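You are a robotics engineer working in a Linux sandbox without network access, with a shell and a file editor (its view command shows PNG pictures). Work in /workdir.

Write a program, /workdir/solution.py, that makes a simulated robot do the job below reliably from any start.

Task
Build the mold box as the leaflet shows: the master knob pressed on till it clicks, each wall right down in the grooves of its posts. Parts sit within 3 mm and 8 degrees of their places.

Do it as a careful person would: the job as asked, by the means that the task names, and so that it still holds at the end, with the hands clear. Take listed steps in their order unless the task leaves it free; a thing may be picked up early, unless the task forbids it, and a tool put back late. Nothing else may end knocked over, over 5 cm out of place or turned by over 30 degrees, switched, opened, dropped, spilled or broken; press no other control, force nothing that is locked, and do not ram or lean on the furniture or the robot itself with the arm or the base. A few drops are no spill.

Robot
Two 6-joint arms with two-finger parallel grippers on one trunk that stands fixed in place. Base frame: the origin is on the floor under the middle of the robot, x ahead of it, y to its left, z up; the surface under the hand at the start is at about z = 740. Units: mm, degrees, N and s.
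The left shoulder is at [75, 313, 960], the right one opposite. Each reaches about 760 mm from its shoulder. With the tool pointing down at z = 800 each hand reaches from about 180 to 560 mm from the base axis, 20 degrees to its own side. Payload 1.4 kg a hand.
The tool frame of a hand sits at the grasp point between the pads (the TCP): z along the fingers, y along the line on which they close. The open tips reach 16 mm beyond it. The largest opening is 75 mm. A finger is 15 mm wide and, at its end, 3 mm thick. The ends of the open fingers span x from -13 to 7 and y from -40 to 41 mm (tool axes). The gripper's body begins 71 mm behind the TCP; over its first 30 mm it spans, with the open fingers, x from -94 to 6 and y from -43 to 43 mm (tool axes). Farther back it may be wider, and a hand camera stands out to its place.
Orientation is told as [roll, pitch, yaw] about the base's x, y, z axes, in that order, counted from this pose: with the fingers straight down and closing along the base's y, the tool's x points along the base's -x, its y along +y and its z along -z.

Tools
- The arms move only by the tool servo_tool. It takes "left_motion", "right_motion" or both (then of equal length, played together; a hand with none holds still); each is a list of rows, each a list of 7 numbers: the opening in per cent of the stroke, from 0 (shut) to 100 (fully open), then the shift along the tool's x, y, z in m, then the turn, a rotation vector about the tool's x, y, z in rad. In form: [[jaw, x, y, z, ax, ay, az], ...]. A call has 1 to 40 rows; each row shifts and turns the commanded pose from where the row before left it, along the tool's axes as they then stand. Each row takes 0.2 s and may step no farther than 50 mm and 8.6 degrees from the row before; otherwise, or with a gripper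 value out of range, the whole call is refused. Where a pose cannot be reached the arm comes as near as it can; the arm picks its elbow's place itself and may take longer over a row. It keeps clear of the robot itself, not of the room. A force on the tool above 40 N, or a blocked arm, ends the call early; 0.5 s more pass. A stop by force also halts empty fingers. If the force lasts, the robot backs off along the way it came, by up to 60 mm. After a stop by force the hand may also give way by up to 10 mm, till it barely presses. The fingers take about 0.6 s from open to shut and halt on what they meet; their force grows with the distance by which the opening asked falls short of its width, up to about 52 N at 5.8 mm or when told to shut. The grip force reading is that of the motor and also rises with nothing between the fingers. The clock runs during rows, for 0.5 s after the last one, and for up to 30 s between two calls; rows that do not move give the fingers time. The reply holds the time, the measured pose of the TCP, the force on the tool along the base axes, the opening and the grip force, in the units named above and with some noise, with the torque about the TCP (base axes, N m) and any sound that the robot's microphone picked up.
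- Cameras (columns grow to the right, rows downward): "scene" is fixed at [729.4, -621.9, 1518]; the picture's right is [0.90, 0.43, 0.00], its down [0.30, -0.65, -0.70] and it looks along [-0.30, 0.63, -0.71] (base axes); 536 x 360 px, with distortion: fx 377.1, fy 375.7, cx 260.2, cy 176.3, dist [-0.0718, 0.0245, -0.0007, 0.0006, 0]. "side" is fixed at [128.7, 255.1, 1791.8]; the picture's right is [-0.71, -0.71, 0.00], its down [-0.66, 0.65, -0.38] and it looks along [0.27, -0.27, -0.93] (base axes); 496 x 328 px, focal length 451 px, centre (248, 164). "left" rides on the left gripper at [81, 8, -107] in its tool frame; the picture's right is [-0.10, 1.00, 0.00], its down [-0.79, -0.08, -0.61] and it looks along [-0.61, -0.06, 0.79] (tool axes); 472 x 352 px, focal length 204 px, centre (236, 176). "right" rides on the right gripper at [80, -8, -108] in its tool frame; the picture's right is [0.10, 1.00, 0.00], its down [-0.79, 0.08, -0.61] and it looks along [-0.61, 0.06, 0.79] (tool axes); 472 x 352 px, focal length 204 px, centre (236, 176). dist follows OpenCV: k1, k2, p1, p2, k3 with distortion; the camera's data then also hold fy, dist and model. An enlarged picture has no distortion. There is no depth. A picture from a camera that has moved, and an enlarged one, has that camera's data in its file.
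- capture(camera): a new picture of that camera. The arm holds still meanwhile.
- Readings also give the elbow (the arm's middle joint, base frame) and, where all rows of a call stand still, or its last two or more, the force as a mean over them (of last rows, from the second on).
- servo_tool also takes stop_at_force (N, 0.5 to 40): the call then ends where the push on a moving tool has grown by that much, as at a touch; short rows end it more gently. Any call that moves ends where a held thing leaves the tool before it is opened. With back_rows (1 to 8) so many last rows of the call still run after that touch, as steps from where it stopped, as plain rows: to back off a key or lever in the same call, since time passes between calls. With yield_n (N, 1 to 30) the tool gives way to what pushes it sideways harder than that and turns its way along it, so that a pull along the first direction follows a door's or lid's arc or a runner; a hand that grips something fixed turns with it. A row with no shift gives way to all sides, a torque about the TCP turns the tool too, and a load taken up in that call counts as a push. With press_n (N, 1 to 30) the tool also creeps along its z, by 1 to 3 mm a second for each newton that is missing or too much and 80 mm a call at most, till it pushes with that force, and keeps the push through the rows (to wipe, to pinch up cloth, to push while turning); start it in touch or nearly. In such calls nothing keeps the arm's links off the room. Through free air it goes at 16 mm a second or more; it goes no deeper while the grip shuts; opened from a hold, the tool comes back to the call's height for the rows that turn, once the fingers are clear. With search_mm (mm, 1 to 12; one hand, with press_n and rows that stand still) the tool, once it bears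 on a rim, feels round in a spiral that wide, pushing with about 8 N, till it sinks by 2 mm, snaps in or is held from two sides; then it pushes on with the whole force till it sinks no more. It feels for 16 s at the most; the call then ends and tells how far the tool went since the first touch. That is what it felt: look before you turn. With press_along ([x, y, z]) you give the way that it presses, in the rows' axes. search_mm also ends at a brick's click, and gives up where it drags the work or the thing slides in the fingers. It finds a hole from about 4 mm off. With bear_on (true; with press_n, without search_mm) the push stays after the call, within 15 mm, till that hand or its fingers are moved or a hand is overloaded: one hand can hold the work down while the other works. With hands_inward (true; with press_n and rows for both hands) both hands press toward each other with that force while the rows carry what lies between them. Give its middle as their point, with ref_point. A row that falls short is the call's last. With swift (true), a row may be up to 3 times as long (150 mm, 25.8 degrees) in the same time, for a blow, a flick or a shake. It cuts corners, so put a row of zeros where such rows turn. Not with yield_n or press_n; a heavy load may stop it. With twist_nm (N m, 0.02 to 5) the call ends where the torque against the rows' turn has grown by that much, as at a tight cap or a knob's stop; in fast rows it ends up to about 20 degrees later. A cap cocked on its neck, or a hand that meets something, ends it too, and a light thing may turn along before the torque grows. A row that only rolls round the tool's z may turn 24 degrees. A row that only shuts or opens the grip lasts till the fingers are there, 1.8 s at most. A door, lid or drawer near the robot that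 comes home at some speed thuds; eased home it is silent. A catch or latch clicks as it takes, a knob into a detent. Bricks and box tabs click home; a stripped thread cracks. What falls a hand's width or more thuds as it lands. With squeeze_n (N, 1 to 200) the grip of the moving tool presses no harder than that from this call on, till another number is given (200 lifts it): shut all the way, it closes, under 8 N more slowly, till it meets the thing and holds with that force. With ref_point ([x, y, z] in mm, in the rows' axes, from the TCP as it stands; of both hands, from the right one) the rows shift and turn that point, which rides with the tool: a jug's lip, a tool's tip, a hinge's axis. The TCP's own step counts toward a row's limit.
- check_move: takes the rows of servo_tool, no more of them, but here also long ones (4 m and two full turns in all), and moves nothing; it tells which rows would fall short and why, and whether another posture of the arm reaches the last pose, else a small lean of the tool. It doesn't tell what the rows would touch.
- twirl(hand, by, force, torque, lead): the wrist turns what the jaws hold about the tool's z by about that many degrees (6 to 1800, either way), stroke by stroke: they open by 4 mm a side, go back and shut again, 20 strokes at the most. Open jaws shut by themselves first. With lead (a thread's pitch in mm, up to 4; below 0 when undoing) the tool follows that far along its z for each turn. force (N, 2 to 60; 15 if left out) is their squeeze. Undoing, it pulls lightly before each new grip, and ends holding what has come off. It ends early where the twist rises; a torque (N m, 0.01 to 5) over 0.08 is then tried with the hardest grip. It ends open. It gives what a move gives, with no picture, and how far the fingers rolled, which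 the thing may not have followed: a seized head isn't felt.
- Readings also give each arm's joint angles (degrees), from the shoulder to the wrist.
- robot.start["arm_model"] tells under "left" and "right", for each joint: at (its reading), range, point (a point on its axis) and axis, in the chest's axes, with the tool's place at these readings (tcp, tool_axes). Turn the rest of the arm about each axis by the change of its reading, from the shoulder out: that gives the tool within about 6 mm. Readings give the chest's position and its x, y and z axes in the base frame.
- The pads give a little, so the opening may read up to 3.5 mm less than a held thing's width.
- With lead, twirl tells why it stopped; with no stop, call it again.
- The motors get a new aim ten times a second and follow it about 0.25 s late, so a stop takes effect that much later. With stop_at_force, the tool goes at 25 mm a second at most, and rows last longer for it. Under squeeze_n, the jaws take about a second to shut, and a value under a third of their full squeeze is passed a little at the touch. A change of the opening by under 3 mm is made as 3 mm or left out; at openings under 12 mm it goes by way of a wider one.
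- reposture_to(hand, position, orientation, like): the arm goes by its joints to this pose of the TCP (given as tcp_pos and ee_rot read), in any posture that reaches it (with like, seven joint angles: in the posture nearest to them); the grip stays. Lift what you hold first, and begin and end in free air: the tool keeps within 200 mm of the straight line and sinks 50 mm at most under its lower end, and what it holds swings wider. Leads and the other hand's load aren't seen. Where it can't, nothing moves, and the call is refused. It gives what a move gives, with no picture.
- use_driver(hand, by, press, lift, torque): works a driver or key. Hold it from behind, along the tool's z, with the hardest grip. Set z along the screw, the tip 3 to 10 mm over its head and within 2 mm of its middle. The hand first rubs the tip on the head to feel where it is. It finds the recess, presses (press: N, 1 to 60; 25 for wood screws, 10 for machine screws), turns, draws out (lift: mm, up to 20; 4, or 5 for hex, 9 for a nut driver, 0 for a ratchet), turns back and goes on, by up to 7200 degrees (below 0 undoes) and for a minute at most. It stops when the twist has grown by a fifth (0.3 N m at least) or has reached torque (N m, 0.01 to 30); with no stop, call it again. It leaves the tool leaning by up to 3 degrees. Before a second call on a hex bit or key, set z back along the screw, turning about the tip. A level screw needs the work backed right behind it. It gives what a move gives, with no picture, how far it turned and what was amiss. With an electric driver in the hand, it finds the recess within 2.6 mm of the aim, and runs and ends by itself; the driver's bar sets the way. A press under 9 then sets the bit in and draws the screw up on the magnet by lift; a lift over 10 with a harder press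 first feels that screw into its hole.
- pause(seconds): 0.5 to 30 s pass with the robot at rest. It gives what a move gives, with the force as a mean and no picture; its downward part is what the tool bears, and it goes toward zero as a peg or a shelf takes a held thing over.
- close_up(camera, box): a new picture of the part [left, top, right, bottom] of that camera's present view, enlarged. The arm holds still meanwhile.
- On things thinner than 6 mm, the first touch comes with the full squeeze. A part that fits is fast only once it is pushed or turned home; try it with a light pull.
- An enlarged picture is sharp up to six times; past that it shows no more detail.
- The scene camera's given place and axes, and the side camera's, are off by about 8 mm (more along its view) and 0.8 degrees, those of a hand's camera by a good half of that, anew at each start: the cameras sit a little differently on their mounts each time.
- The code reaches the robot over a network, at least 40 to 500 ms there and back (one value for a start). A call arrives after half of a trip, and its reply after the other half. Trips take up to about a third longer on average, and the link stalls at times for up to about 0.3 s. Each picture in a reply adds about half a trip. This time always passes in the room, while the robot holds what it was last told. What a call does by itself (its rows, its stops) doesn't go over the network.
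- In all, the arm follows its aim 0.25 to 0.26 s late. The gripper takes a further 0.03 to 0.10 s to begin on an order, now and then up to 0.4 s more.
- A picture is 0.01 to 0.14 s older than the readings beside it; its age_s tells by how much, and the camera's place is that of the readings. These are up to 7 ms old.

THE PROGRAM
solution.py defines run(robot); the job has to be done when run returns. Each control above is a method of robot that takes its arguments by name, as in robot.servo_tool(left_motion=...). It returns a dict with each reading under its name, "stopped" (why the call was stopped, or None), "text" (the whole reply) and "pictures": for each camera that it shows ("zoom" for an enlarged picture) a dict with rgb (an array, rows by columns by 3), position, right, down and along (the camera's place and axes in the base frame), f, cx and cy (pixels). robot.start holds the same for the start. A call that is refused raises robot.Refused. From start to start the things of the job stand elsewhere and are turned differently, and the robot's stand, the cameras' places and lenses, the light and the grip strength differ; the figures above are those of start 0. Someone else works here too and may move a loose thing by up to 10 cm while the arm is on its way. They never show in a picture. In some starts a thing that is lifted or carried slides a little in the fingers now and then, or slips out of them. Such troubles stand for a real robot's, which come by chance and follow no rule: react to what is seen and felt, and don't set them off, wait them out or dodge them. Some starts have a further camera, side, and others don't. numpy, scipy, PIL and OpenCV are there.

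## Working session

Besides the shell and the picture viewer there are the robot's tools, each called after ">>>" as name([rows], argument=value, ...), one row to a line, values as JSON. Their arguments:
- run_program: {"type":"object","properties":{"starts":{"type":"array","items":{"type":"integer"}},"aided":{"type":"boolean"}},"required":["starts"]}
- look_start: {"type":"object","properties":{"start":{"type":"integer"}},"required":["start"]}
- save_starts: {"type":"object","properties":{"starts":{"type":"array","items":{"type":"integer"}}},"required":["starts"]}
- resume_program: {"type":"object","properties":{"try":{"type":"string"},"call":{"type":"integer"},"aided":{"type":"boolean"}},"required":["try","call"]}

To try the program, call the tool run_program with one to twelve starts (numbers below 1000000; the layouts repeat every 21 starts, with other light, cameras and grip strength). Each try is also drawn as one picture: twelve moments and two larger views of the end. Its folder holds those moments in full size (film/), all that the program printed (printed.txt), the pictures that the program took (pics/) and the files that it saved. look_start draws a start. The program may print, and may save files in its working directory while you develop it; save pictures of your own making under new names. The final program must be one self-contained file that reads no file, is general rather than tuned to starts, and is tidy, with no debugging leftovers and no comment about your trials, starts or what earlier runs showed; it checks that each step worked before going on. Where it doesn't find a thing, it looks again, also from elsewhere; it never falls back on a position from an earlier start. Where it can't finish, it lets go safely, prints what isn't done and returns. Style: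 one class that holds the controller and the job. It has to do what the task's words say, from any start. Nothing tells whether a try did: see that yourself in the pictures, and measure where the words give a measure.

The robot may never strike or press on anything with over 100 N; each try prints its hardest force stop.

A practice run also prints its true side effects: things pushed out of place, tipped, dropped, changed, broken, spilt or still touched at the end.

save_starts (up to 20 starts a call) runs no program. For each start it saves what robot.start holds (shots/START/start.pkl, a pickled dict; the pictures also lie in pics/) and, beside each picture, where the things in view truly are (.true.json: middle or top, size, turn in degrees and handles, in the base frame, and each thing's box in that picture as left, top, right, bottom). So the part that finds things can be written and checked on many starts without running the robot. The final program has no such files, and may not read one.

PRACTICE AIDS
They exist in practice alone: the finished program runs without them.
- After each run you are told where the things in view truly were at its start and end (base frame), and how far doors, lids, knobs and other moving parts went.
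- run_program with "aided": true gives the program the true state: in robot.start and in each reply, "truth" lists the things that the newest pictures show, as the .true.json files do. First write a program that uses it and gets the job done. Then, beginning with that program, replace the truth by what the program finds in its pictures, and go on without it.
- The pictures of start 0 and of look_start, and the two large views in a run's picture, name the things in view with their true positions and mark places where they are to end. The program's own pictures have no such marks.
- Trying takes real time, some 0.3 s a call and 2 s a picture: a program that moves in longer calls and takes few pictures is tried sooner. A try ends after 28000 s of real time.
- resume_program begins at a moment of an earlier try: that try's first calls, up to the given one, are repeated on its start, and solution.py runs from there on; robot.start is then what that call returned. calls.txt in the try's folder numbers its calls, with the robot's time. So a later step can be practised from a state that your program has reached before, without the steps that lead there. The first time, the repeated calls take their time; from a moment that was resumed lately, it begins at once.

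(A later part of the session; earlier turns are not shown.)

>>> run_program(starts=[412,413,414,415,416,417,418,419,420,421,422,423])

```text
start 412: the program ran to its end; ended at 674 s after 398 calls; force stops 0; side effects: none; picture: runs/068_start412/film.png
truly, at the start (base frame, mm): corner post middle [377.0, -230.0, 765.0], turned 110.0 degrees; corner post middle [627.0, -224.0, 765.0], turned 0.0 degrees; corner post middle [465.0, -398.0, 765.0], turned -92.0 degrees; corner post middle [583.0, -510.0, 765.0], turned 95.0 degrees; long mold wall middle [472.0, 114.0, 769.0], turned -92.0 degrees; short mold wall middle [516.0, 113.0, 769.0], turned -92.0 degrees; long mold wall middle [560.0, 111.0, 769.0], turned -92.0 degrees; short mold wall middle [604.0, 110.0, 769.0], turned -92.0 degrees; master knob middle [498.0, -280.0, 755.0], turned 166.0 degrees; wall holder middle [538.0, 112.0, 748.0], turned -92.0 degrees
truly, at the end (base frame, mm): corner post middle [559.0, -48.0, 777.0], turned -180.0 degrees; corner post middle [479.0, -152.0, 777.0], turned 2.0 degrees; corner post middle [479.0, -48.0, 777.0], turned -90.0 degrees; corner post middle [559.0, -152.0, 777.0], turned 90.0 degrees; long mold wall middle [559.0, -99.0, 777.0], turned -90.0 degrees; short mold wall middle [519.0, -48.0, 777.0], turned 0.0 degrees; long mold wall middle [479.0, -99.0, 777.0], turned -90.0 degrees; short mold wall middle [520.0, -152.0, 777.0], turned 0.0 degrees; master knob middle [519.0, -100.0, 767.0], turned 154.0 degrees
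The mold box is built.

start 413: the program ran to its end; ended at 704 s after 388 calls; force stops 0; side effects: none; picture: runs/068_start413/film.png
truly, at the start (base frame, mm): corner post middle [407.0, 29.0, 765.0], turned 140.0 degrees; corner post middle [424.0, -72.0, 765.0], turned -52.0 degrees; corner post middle [586.0, -310.0, 765.0], turned -147.0 degrees; corner post middle [500.0, -298.0, 765.0], turned -18.0 degrees; long mold wall middle [366.0, 217.0, 769.0], turned -90.0 degrees; short mold wall middle [410.0, 217.0, 769.0], turned -90.0 degrees; long mold wall middle [454.0, 216.0, 769.0], turned -90.0 degrees; short mold wall middle [498.0, 216.0, 769.0], turned -90.0 degrees; master knob middle [604.0, -154.0, 755.0], turned 157.0 degrees; wall holder middle [432.0, 216.0, 748.0], turned -90.0 degrees
truly, at the end (base frame, mm): corner post middle [559.0, 102.0, 777.0], turned 180.0 degrees; corner post middle [479.0, 102.0, 777.0], turned -90.0 degrees; corner post middle [479.0, -2.0, 777.0], turned 3.0 degrees; corner post middle [559.0, -2.0, 777.0], turned 87.0 degrees; long mold wall middle [559.0, 51.0, 777.0], turned -90.0 degrees; short mold wall middle [520.0, 102.0, 777.0], turned 0.0 degrees; long mold wall middle [479.0, 51.0, 777.0], turned -90.0 degrees; short mold wall middle [519.0, -1.0, 777.0], turned 0.0 degrees; master knob middle [519.0, 50.0, 767.0], turned -133.0 degrees; wall holder middle [426.0, 216.0, 748.0], turned -90.0 degrees
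The mold box is built.

start 414: the program ran to its end; ended at 801 s after 421 calls; force stops 0; side effects: none; picture: runs/068_start414/film.png
truly, at the start (base frame, mm): corner post middle [477.0, -108.0, 765.0], turned -155.0 degrees; corner post middle [422.0, -110.0, 765.0], turned -139.0 degrees; corner post middle [629.0, -193.0, 765.0], turned 13.0 degrees; corner post middle [489.0, -217.0, 765.0], turned 164.0 degrees; long mold wall middle [431.0, 210.0, 769.0], turned -84.0 degrees; short mold wall middle [475.0, 215.0, 769.0], turned -84.0 degrees; long mold wall middle [519.0, 220.0, 769.0], turned -84.0 degrees; short mold wall middle [562.0, 225.0, 769.0], turned -84.0 degrees; master knob middle [548.0, -121.0, 755.0], turned 166.0 degrees; wall holder middle [497.0, 217.0, 748.0], turned -84.0 degrees
truly, at the end (base frame, mm): corner post middle [559.0, 102.0, 777.0], turned -180.0 degrees; corner post middle [479.0, 102.0, 777.0], turned -89.0 degrees; corner post middle [479.0, -2.0, 777.0], turned 0.0 degrees; corner post middle [559.0, -2.0, 777.0], turned 87.0 degrees; long mold wall middle [479.0, 50.0, 777.0], turned -90.0 degrees; short mold wall middle [519.0, -1.0, 777.0], turned 0.0 degrees; long mold wall middle [559.0, 51.0, 777.0], turned -90.0 degrees; short mold wall middle [519.0, 103.0, 777.0], turned 0.0 degrees; master knob middle [519.0, 50.0, 767.0], turned 123.0 degrees; wall holder middle [494.0, 217.0, 748.0], turned -83.0 degrees
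The mold box is built.

start 415: the program ran to its end; ended at 812 s after 476 calls; force stops 0; side effects: none; picture: runs/068_start415/film.png
truly, at the start (base frame, mm): corner post middle [392.0, 96.0, 765.0], turned 2.0 degrees; corner post middle [541.0, -134.0, 765.0], turned 33.0 degrees; corner post middle [423.0, -258.0, 765.0], turned 14.0 degrees; corner post middle [419.0, -334.0, 765.0], turned -139.0 degrees; long mold wall middle [389.0, 316.0, 769.0], turned -57.0 degrees; short mold wall middle [426.0, 341.0, 769.0], turned -57.0 degrees; long mold wall middle [463.0, 365.0, 769.0], turned -57.0 degrees; short mold wall middle [500.0, 389.0, 769.0], turned -57.0 degrees; master knob middle [657.0, -34.0, 755.0], turned 164.0 degrees; wall holder middle [444.0, 353.0, 748.0], turned -57.0 degrees
truly, at the end (base frame, mm): corner post middle [479.0, 152.0, 777.0], turned -89.0 degrees; corner post middle [559.0, 48.0, 777.0], turned 87.0 degrees; corner post middle [559.0, 152.0, 777.0], turned 178.0 degrees; corner post middle [479.0, 48.0, 777.0], turned 2.0 degrees; long mold wall middle [559.0, 100.0, 777.0], turned -90.0 degrees; short mold wall middle [519.0, 48.0, 777.0], turned 0.0 degrees; long mold wall middle [479.0, 100.0, 777.0], turned -90.0 degrees; short mold wall middle [519.0, 152.0, 777.0], turned 0.0 degrees; master knob middle [519.0, 100.0, 767.0], turned -177.0 degrees; wall holder middle [444.0, 353.0, 748.0], turned -57.0 degrees
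The mold box is built.

start 416: the program ran to its end; ended at 861 s after 410 calls; force stops 0; side effects: none; picture: runs/068_start416/film.png
truly, at the start (base frame, mm): corner post middle [454.0, -194.0, 765.0], turned -91.0 degrees; corner post middle [498.0, -250.0, 765.0], turned -139.0 degrees; corner post middle [667.0, -180.0, 765.0], turned -23.0 degrees; corner post middle [575.0, -373.0, 765.0], turned -64.0 degrees; long mold wall middle [372.0, 139.0, 769.0], turned -72.0 degrees; short mold wall middle [413.0, 152.0, 769.0], turned -72.0 degrees; long mold wall middle [455.0, 166.0, 769.0], turned -72.0 degrees; short mold wall middle [497.0, 179.0, 769.0], turned -72.0 degrees; master knob middle [581.0, -153.0, 755.0], turned -121.0 degrees; wall holder middle [434.0, 159.0, 748.0], turned -72.0 degrees
truly, at the end (base frame, mm): corner post middle [559.0, 52.0, 777.0], turned 180.0 degrees; corner post middle [479.0, 52.0, 777.0], turned -89.0 degrees; corner post middle [559.0, -52.0, 777.0], turned 90.0 degrees; corner post middle [479.0, -52.0, 777.0], turned 3.0 degrees; long mold wall middle [559.0, 1.0, 777.0], turned -90.0 degrees; short mold wall middle [519.0, 53.0, 777.0], turned 0.0 degrees; long mold wall middle [479.0, 1.0, 777.0], turned -91.0 degrees; short mold wall middle [520.0, -51.0, 777.0], turned 0.0 degrees; master knob middle [519.0, 0.0, 767.0], turned -88.0 degrees; wall holder middle [430.0, 158.0, 748.0], turned -72.0 degrees
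The mold box is built.

start 417: the program ran to its end; ended at 736 s after 416 calls; force stops 0; side effects: none; picture: runs/068_start417/film.png
truly, at the start (base frame, mm): corner post middle [441.0, -9.0, 765.0], turned 151.0 degrees; corner post middle [501.0, -121.0, 765.0], turned -65.0 degrees; corner post middle [499.0, -231.0, 765.0], turned -167.0 degrees; corner post middle [673.0, -318.0, 765.0], turned -97.0 degrees; long mold wall middle [422.0, 231.0, 769.0], turned -95.0 degrees; short mold wall middle [466.0, 227.0, 769.0], turned -95.0 degrees; long mold wall middle [510.0, 224.0, 769.0], turned -95.0 degrees; short mold wall middle [554.0, 220.0, 769.0], turned -95.0 degrees; master knob middle [595.0, -104.0, 755.0], turned 72.0 degrees; wall holder middle [488.0, 225.0, 748.0], turned -95.0 degrees
truly, at the end (base frame, mm): corner post middle [609.0, 102.0, 777.0], turned 178.0 degrees; corner post middle [529.0, -2.0, 777.0], turned 2.0 degrees; corner post middle [609.0, -2.0, 777.0], turned 89.0 degrees; corner post middle [529.0, 102.0, 777.0], turned -90.0 degrees; long mold wall middle [529.0, 51.0, 777.0], turned -90.0 degrees; short mold wall middle [570.0, -2.0, 777.0], turned 0.0 degrees; long mold wall middle [609.0, 51.0, 777.0], turned -90.0 degrees; short mold wall middle [569.0, 103.0, 777.0], turned 0.0 degrees; master knob middle [569.0, 50.0, 767.0], turned 150.0 degrees; wall holder middle [486.0, 226.0, 748.0], turned -95.0 degrees
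The mold box is built.

start 418: the program ran to its end; ended at 868 s after 437 calls; force stops 0; side effects: none; picture: runs/068_start418/film.png
truly, at the start (base frame, mm): corner post middle [395.0, 54.0, 765.0], turned -170.0 degrees; corner post middle [485.0, -167.0, 765.0], turned 148.0 degrees; corner post middle [703.0, -136.0, 765.0], turned -77.0 degrees; corner post middle [758.0, -108.0, 765.0], turned -160.0 degrees; long mold wall middle [381.0, 371.0, 769.0], turned -124.0 degrees; short mold wall middle [417.0, 347.0, 769.0], turned -124.0 degrees; long mold wall middle [454.0, 322.0, 769.0], turned -124.0 degrees; short mold wall middle [491.0, 298.0, 769.0], turned -124.0 degrees; master knob middle [531.0, -38.0, 755.0], turned -93.0 degrees; wall holder middle [436.0, 334.0, 748.0], turned -124.0 degrees
truly, at the end (base frame, mm): corner post middle [559.0, 152.0, 777.0], turned 178.0 degrees; corner post middle [559.0, 48.0, 777.0], turned 88.0 degrees; corner post middle [479.0, 48.0, 777.0], turned 2.0 degrees; corner post middle [479.0, 152.0, 777.0], turned -90.0 degrees; long mold wall middle [559.0, 101.0, 777.0], turned 90.0 degrees; short mold wall middle [519.0, 153.0, 777.0], turned -180.0 degrees; long mold wall middle [479.0, 101.0, 777.0], turned 90.0 degrees; short mold wall middle [519.0, 48.0, 777.0], turned 180.0 degrees; master knob middle [519.0, 100.0, 767.0], turned -59.0 degrees; wall holder middle [435.0, 335.0, 748.0], turned -123.0 degrees
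The mold box is built.

start 419: the program ran to its end; ended at 842 s after 486 calls; force stops 0; side effects: none; picture: runs/068_start419/film.png
truly, at the start (base frame, mm): corner post middle [458.0, -146.0, 765.0], turned 20.0 degrees; corner post middle [595.0, -186.0, 765.0], turned -162.0 degrees; corner post middle [601.0, -293.0, 765.0], turned 150.0 degrees; corner post middle [544.0, -362.0, 765.0], turned 76.0 degrees; long mold wall middle [360.0, 275.0, 769.0], turned -109.0 degrees; short mold wall middle [401.0, 261.0, 769.0], turned -109.0 degrees; long mold wall middle [443.0, 247.0, 769.0], turned -109.0 degrees; short mold wall middle [485.0, 233.0, 769.0], turned -109.0 degrees; master knob middle [542.0, -82.0, 755.0], turned -97.0 degrees; wall holder middle [422.0, 254.0, 748.0], turned -109.0 degrees
truly, at the end (base frame, mm): corner post middle [479.0, -2.0, 777.0], turned 1.0 degrees; corner post middle [479.0, 102.0, 777.0], turned -89.0 degrees; corner post middle [559.0, -2.0, 777.0], turned 87.0 degrees; corner post middle [559.0, 102.0, 777.0], turned -180.0 degrees; long mold wall middle [559.0, 51.0, 777.0], turned 90.0 degrees; short mold wall middle [519.0, 103.0, 777.0], turned 180.0 degrees; long mold wall middle [479.0, 51.0, 777.0], turned -90.0 degrees; short mold wall middle [519.0, -1.0, 777.0], turned -179.0 degrees; master knob middle [519.0, 50.0, 767.0], turned 2.0 degrees; wall holder middle [421.0, 254.0, 748.0], turned -109.0 degrees
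The mold box is built.

start 420: the program ran to its end; ended at 734 s after 431 calls; force stops 0; side effects: none; picture: runs/068_start420/film.png
truly, at the start (base frame, mm): corner post middle [370.0, -3.0, 765.0], turned 109.0 degrees; corner post middle [462.0, -73.0, 765.0], turned -79.0 degrees; corner post middle [415.0, -132.0, 765.0], turned 91.0 degrees; corner post middle [613.0, -291.0, 765.0], turned 82.0 degrees; long mold wall middle [367.0, 267.0, 769.0], turned -72.0 degrees; short mold wall middle [409.0, 281.0, 769.0], turned -72.0 degrees; long mold wall middle [451.0, 294.0, 769.0], turned -72.0 degrees; short mold wall middle [493.0, 307.0, 769.0], turned -72.0 degrees; master knob middle [618.0, -132.0, 755.0], turned 66.0 degrees; wall holder middle [430.0, 287.0, 748.0], turned -72.0 degrees
truly, at the end (base frame, mm): corner post middle [479.0, -2.0, 777.0], turned 2.0 degrees; corner post middle [479.0, 102.0, 777.0], turned -90.0 degrees; corner post middle [559.0, 102.0, 777.0], turned 180.0 degrees; corner post middle [559.0, -2.0, 777.0], turned 90.0 degrees; long mold wall middle [559.0, 51.0, 777.0], turned -90.0 degrees; short mold wall middle [519.0, 103.0, 777.0], turned 0.0 degrees; long mold wall middle [479.0, 51.0, 777.0], turned -90.0 degrees; short mold wall middle [520.0, -1.0, 777.0], turned 0.0 degrees; master knob middle [519.0, 50.0, 767.0], turned 92.0 degrees; wall holder middle [429.0, 287.0, 748.0], turned -72.0 degrees
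The mold box is built.

start 421: the program ran to its end; ended at 777 s after 389 calls; force stops 0; side effects: none; picture: runs/068_start421/film.png
truly, at the start (base frame, mm): corner post middle [405.0, -132.0, 765.0], turned 66.0 degrees; corner post middle [629.0, -159.0, 765.0], turned 16.0 degrees; corner post middle [466.0, -162.0, 765.0], turned 160.0 degrees; corner post middle [399.0, -267.0, 765.0], turned -5.0 degrees; long mold wall middle [365.0, 223.0, 769.0], turned -78.0 degrees; short mold wall middle [408.0, 232.0, 769.0], turned -78.0 degrees; long mold wall middle [451.0, 241.0, 769.0], turned -78.0 degrees; short mold wall middle [494.0, 250.0, 769.0], turned -78.0 degrees; master knob middle [588.0, -81.0, 755.0], turned -9.0 degrees; wall holder middle [429.0, 236.0, 748.0], turned -78.0 degrees
truly, at the end (base frame, mm): corner post middle [559.0, 102.0, 777.0], turned 177.0 degrees; corner post middle [479.0, -2.0, 777.0], turned 3.0 degrees; corner post middle [479.0, 102.0, 777.0], turned -89.0 degrees; corner post middle [559.0, -2.0, 777.0], turned 90.0 degrees; long mold wall middle [479.0, 50.0, 777.0], turned -91.0 degrees; short mold wall middle [519.0, 102.0, 777.0], turned 1.0 degrees; long mold wall middle [559.0, 50.0, 777.0], turned -89.0 degrees; short mold wall middle [519.0, -2.0, 777.0], turned 0.0 degrees; master knob middle [519.0, 50.0, 767.0], turned 33.0 degrees; wall holder middle [427.0, 236.0, 748.0], turned -78.0 degrees
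The mold box is built.

start 422: the program ran to its end; ended at 855 s after 418 calls; force stops 0; side effects: none; picture: runs/068_start422/film.png
truly, at the start (base frame, mm): corner post middle [393.0, -33.0, 765.0], turned 162.0 degrees; corner post middle [458.0, -127.0, 765.0], turned -143.0 degrees; corner post middle [511.0, -342.0, 765.0], turned 30.0 degrees; corner post middle [610.0, -270.0, 765.0], turned -127.0 degrees; long mold wall middle [374.0, 216.0, 769.0], turned -57.0 degrees; short mold wall middle [411.0, 239.0, 769.0], turned -57.0 degrees; long mold wall middle [448.0, 263.0, 769.0], turned -57.0 degrees; short mold wall middle [485.0, 287.0, 769.0], turned -57.0 degrees; master knob middle [620.0, -124.0, 755.0], turned -33.0 degrees; wall holder middle [429.0, 251.0, 748.0], turned -57.0 degrees
truly, at the end (base frame, mm): corner post middle [559.0, 52.0, 777.0], turned 179.0 degrees; corner post middle [479.0, -52.0, 777.0], turned 3.0 degrees; corner post middle [559.0, -52.0, 777.0], turned 88.0 degrees; corner post middle [479.0, 52.0, 777.0], turned -90.0 degrees; long mold wall middle [559.0, 1.0, 777.0], turned -90.0 degrees; short mold wall middle [519.0, 52.0, 777.0], turned 0.0 degrees; long mold wall middle [479.0, 1.0, 777.0], turned -90.0 degrees; short mold wall middle [519.0, -51.0, 777.0], turned 0.0 degrees; master knob middle [519.0, 0.0, 767.0], turned -73.0 degrees; wall holder middle [428.0, 250.0, 748.0], turned -57.0 degrees
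The mold box is built.

start 423: the program ran to its end; ended at 716 s after 409 calls; force stops 0; side effects: none; picture: runs/068_start423/film.png
truly, at the start (base frame, mm): corner post middle [422.0, -189.0, 765.0], turned -74.0 degrees; corner post middle [639.0, -326.0, 765.0], turned 65.0 degrees; corner post middle [692.0, -248.0, 765.0], turned 51.0 degrees; corner post middle [469.0, -277.0, 765.0], turned -26.0 degrees; long mold wall middle [365.0, 149.0, 769.0], turned -91.0 degrees; short mold wall middle [409.0, 149.0, 769.0], turned -91.0 degrees; long mold wall middle [453.0, 148.0, 769.0], turned -91.0 degrees; short mold wall middle [497.0, 147.0, 769.0], turned -91.0 degrees; master knob middle [562.0, -212.0, 755.0], turned 121.0 degrees; wall holder middle [431.0, 148.0, 748.0], turned -91.0 degrees
truly, at the end (base frame, mm): corner post middle [559.0, 2.0, 777.0], turned 178.0 degrees; corner post middle [559.0, -102.0, 777.0], turned 87.0 degrees; corner post middle [479.0, -102.0, 777.0], turned 0.0 degrees; corner post middle [479.0, 2.0, 777.0], turned -89.0 degrees; long mold wall middle [559.0, -49.0, 777.0], turned -89.0 degrees; short mold wall middle [518.0, -101.0, 777.0], turned -180.0 degrees; long mold wall middle [479.0, -50.0, 777.0], turned -90.0 degrees; short mold wall middle [519.0, 3.0, 777.0], turned 0.0 degrees; master knob middle [519.0, -50.0, 767.0], turned 106.0 degrees; wall holder middle [427.0, 148.0, 748.0], turned -91.0 degrees
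The mold box is built.
```

View /workdir/runs/067_start410/film.png

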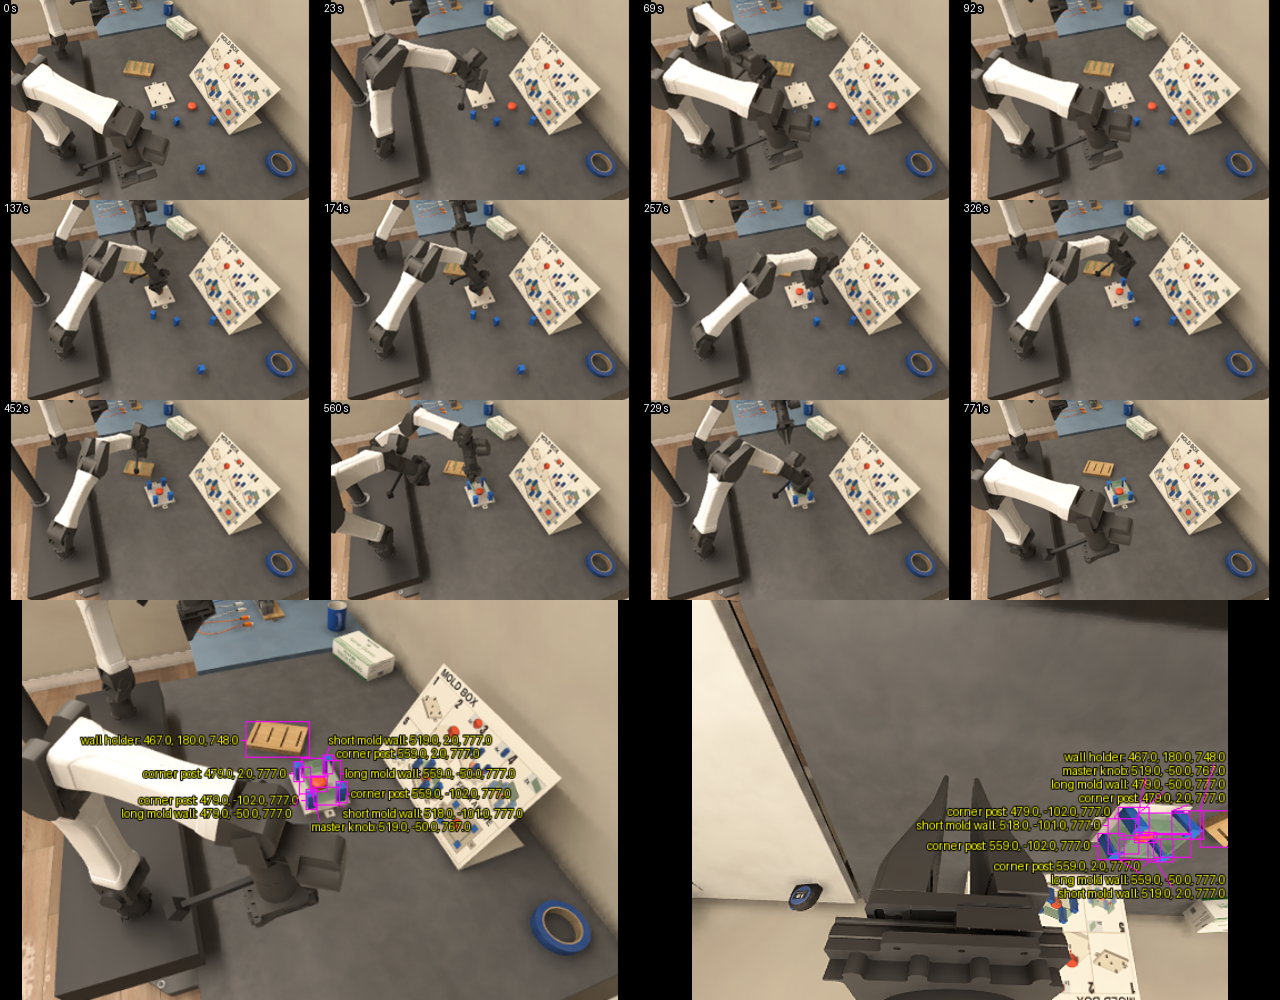

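```bash
cd /workdir && cmp solution.py tmp/final_v3.py && echo same; ls runs/068_start415; for d in runs/04[89]_start* runs/06[78]_start*; do echo -n "${d#runs/}:$(grep -c reposture_to $d/calls.txt) "; done; echo; cat runs/06[78]_start*/printed.txt | sort | uniq -c; for d in runs/06[78]_start*; do cmp -s $d/solution.py solution.py || echo differs $d; done; awk '{print $4}' runs/06[78]_start*/calls.txt | sort | uniq -c
```

```text
same
calls.txt
film
film.png
pics
printed.txt
solution.py
048_start340:0 048_start341:0 048_start342:0 048_start343:0 048_start344:0 048_start345:0 048_start346:0 048_start347:0 048_start348:0 048_start349:0 048_start350:1 048_start351:0 049_start352:0 049_start353:0 049_start354:1 049_start355:0 049_start356:0 049_start357:1 049_start358:0 049_start359:0 049_start360:0 049_start373:2 049_start375:0 049_start376:2 067_start400:0 067_start401:0 067_start402:0 067_start403:0 067_start404:0 067_start405:0 067_start406:0 067_start407:0 067_start408:0 067_start409:0 067_start410:0 067_start411:0 068_start412:0 068_start413:0 068_start414:0 068_start415:0 068_start416:0 068_start417:0 068_start418:0 068_start419:0 068_start420:0 068_start421:0 068_start422:0 068_start423:0 
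     24 The mold box is built.
    499 capture
   3814 close_up
   5645 servo_tool
```

View /workdir/runs/068_start419/film.png

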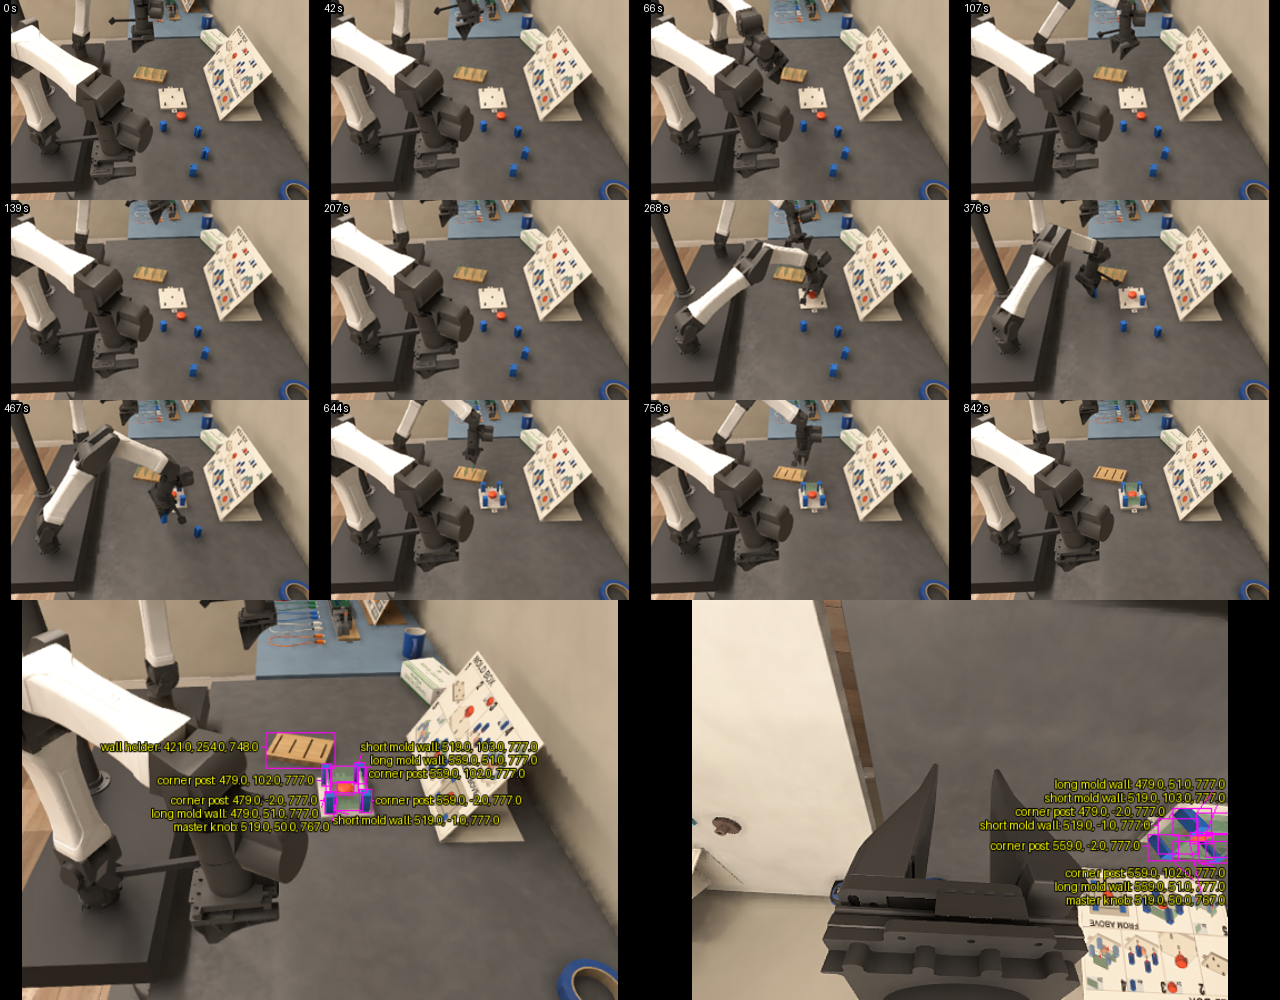

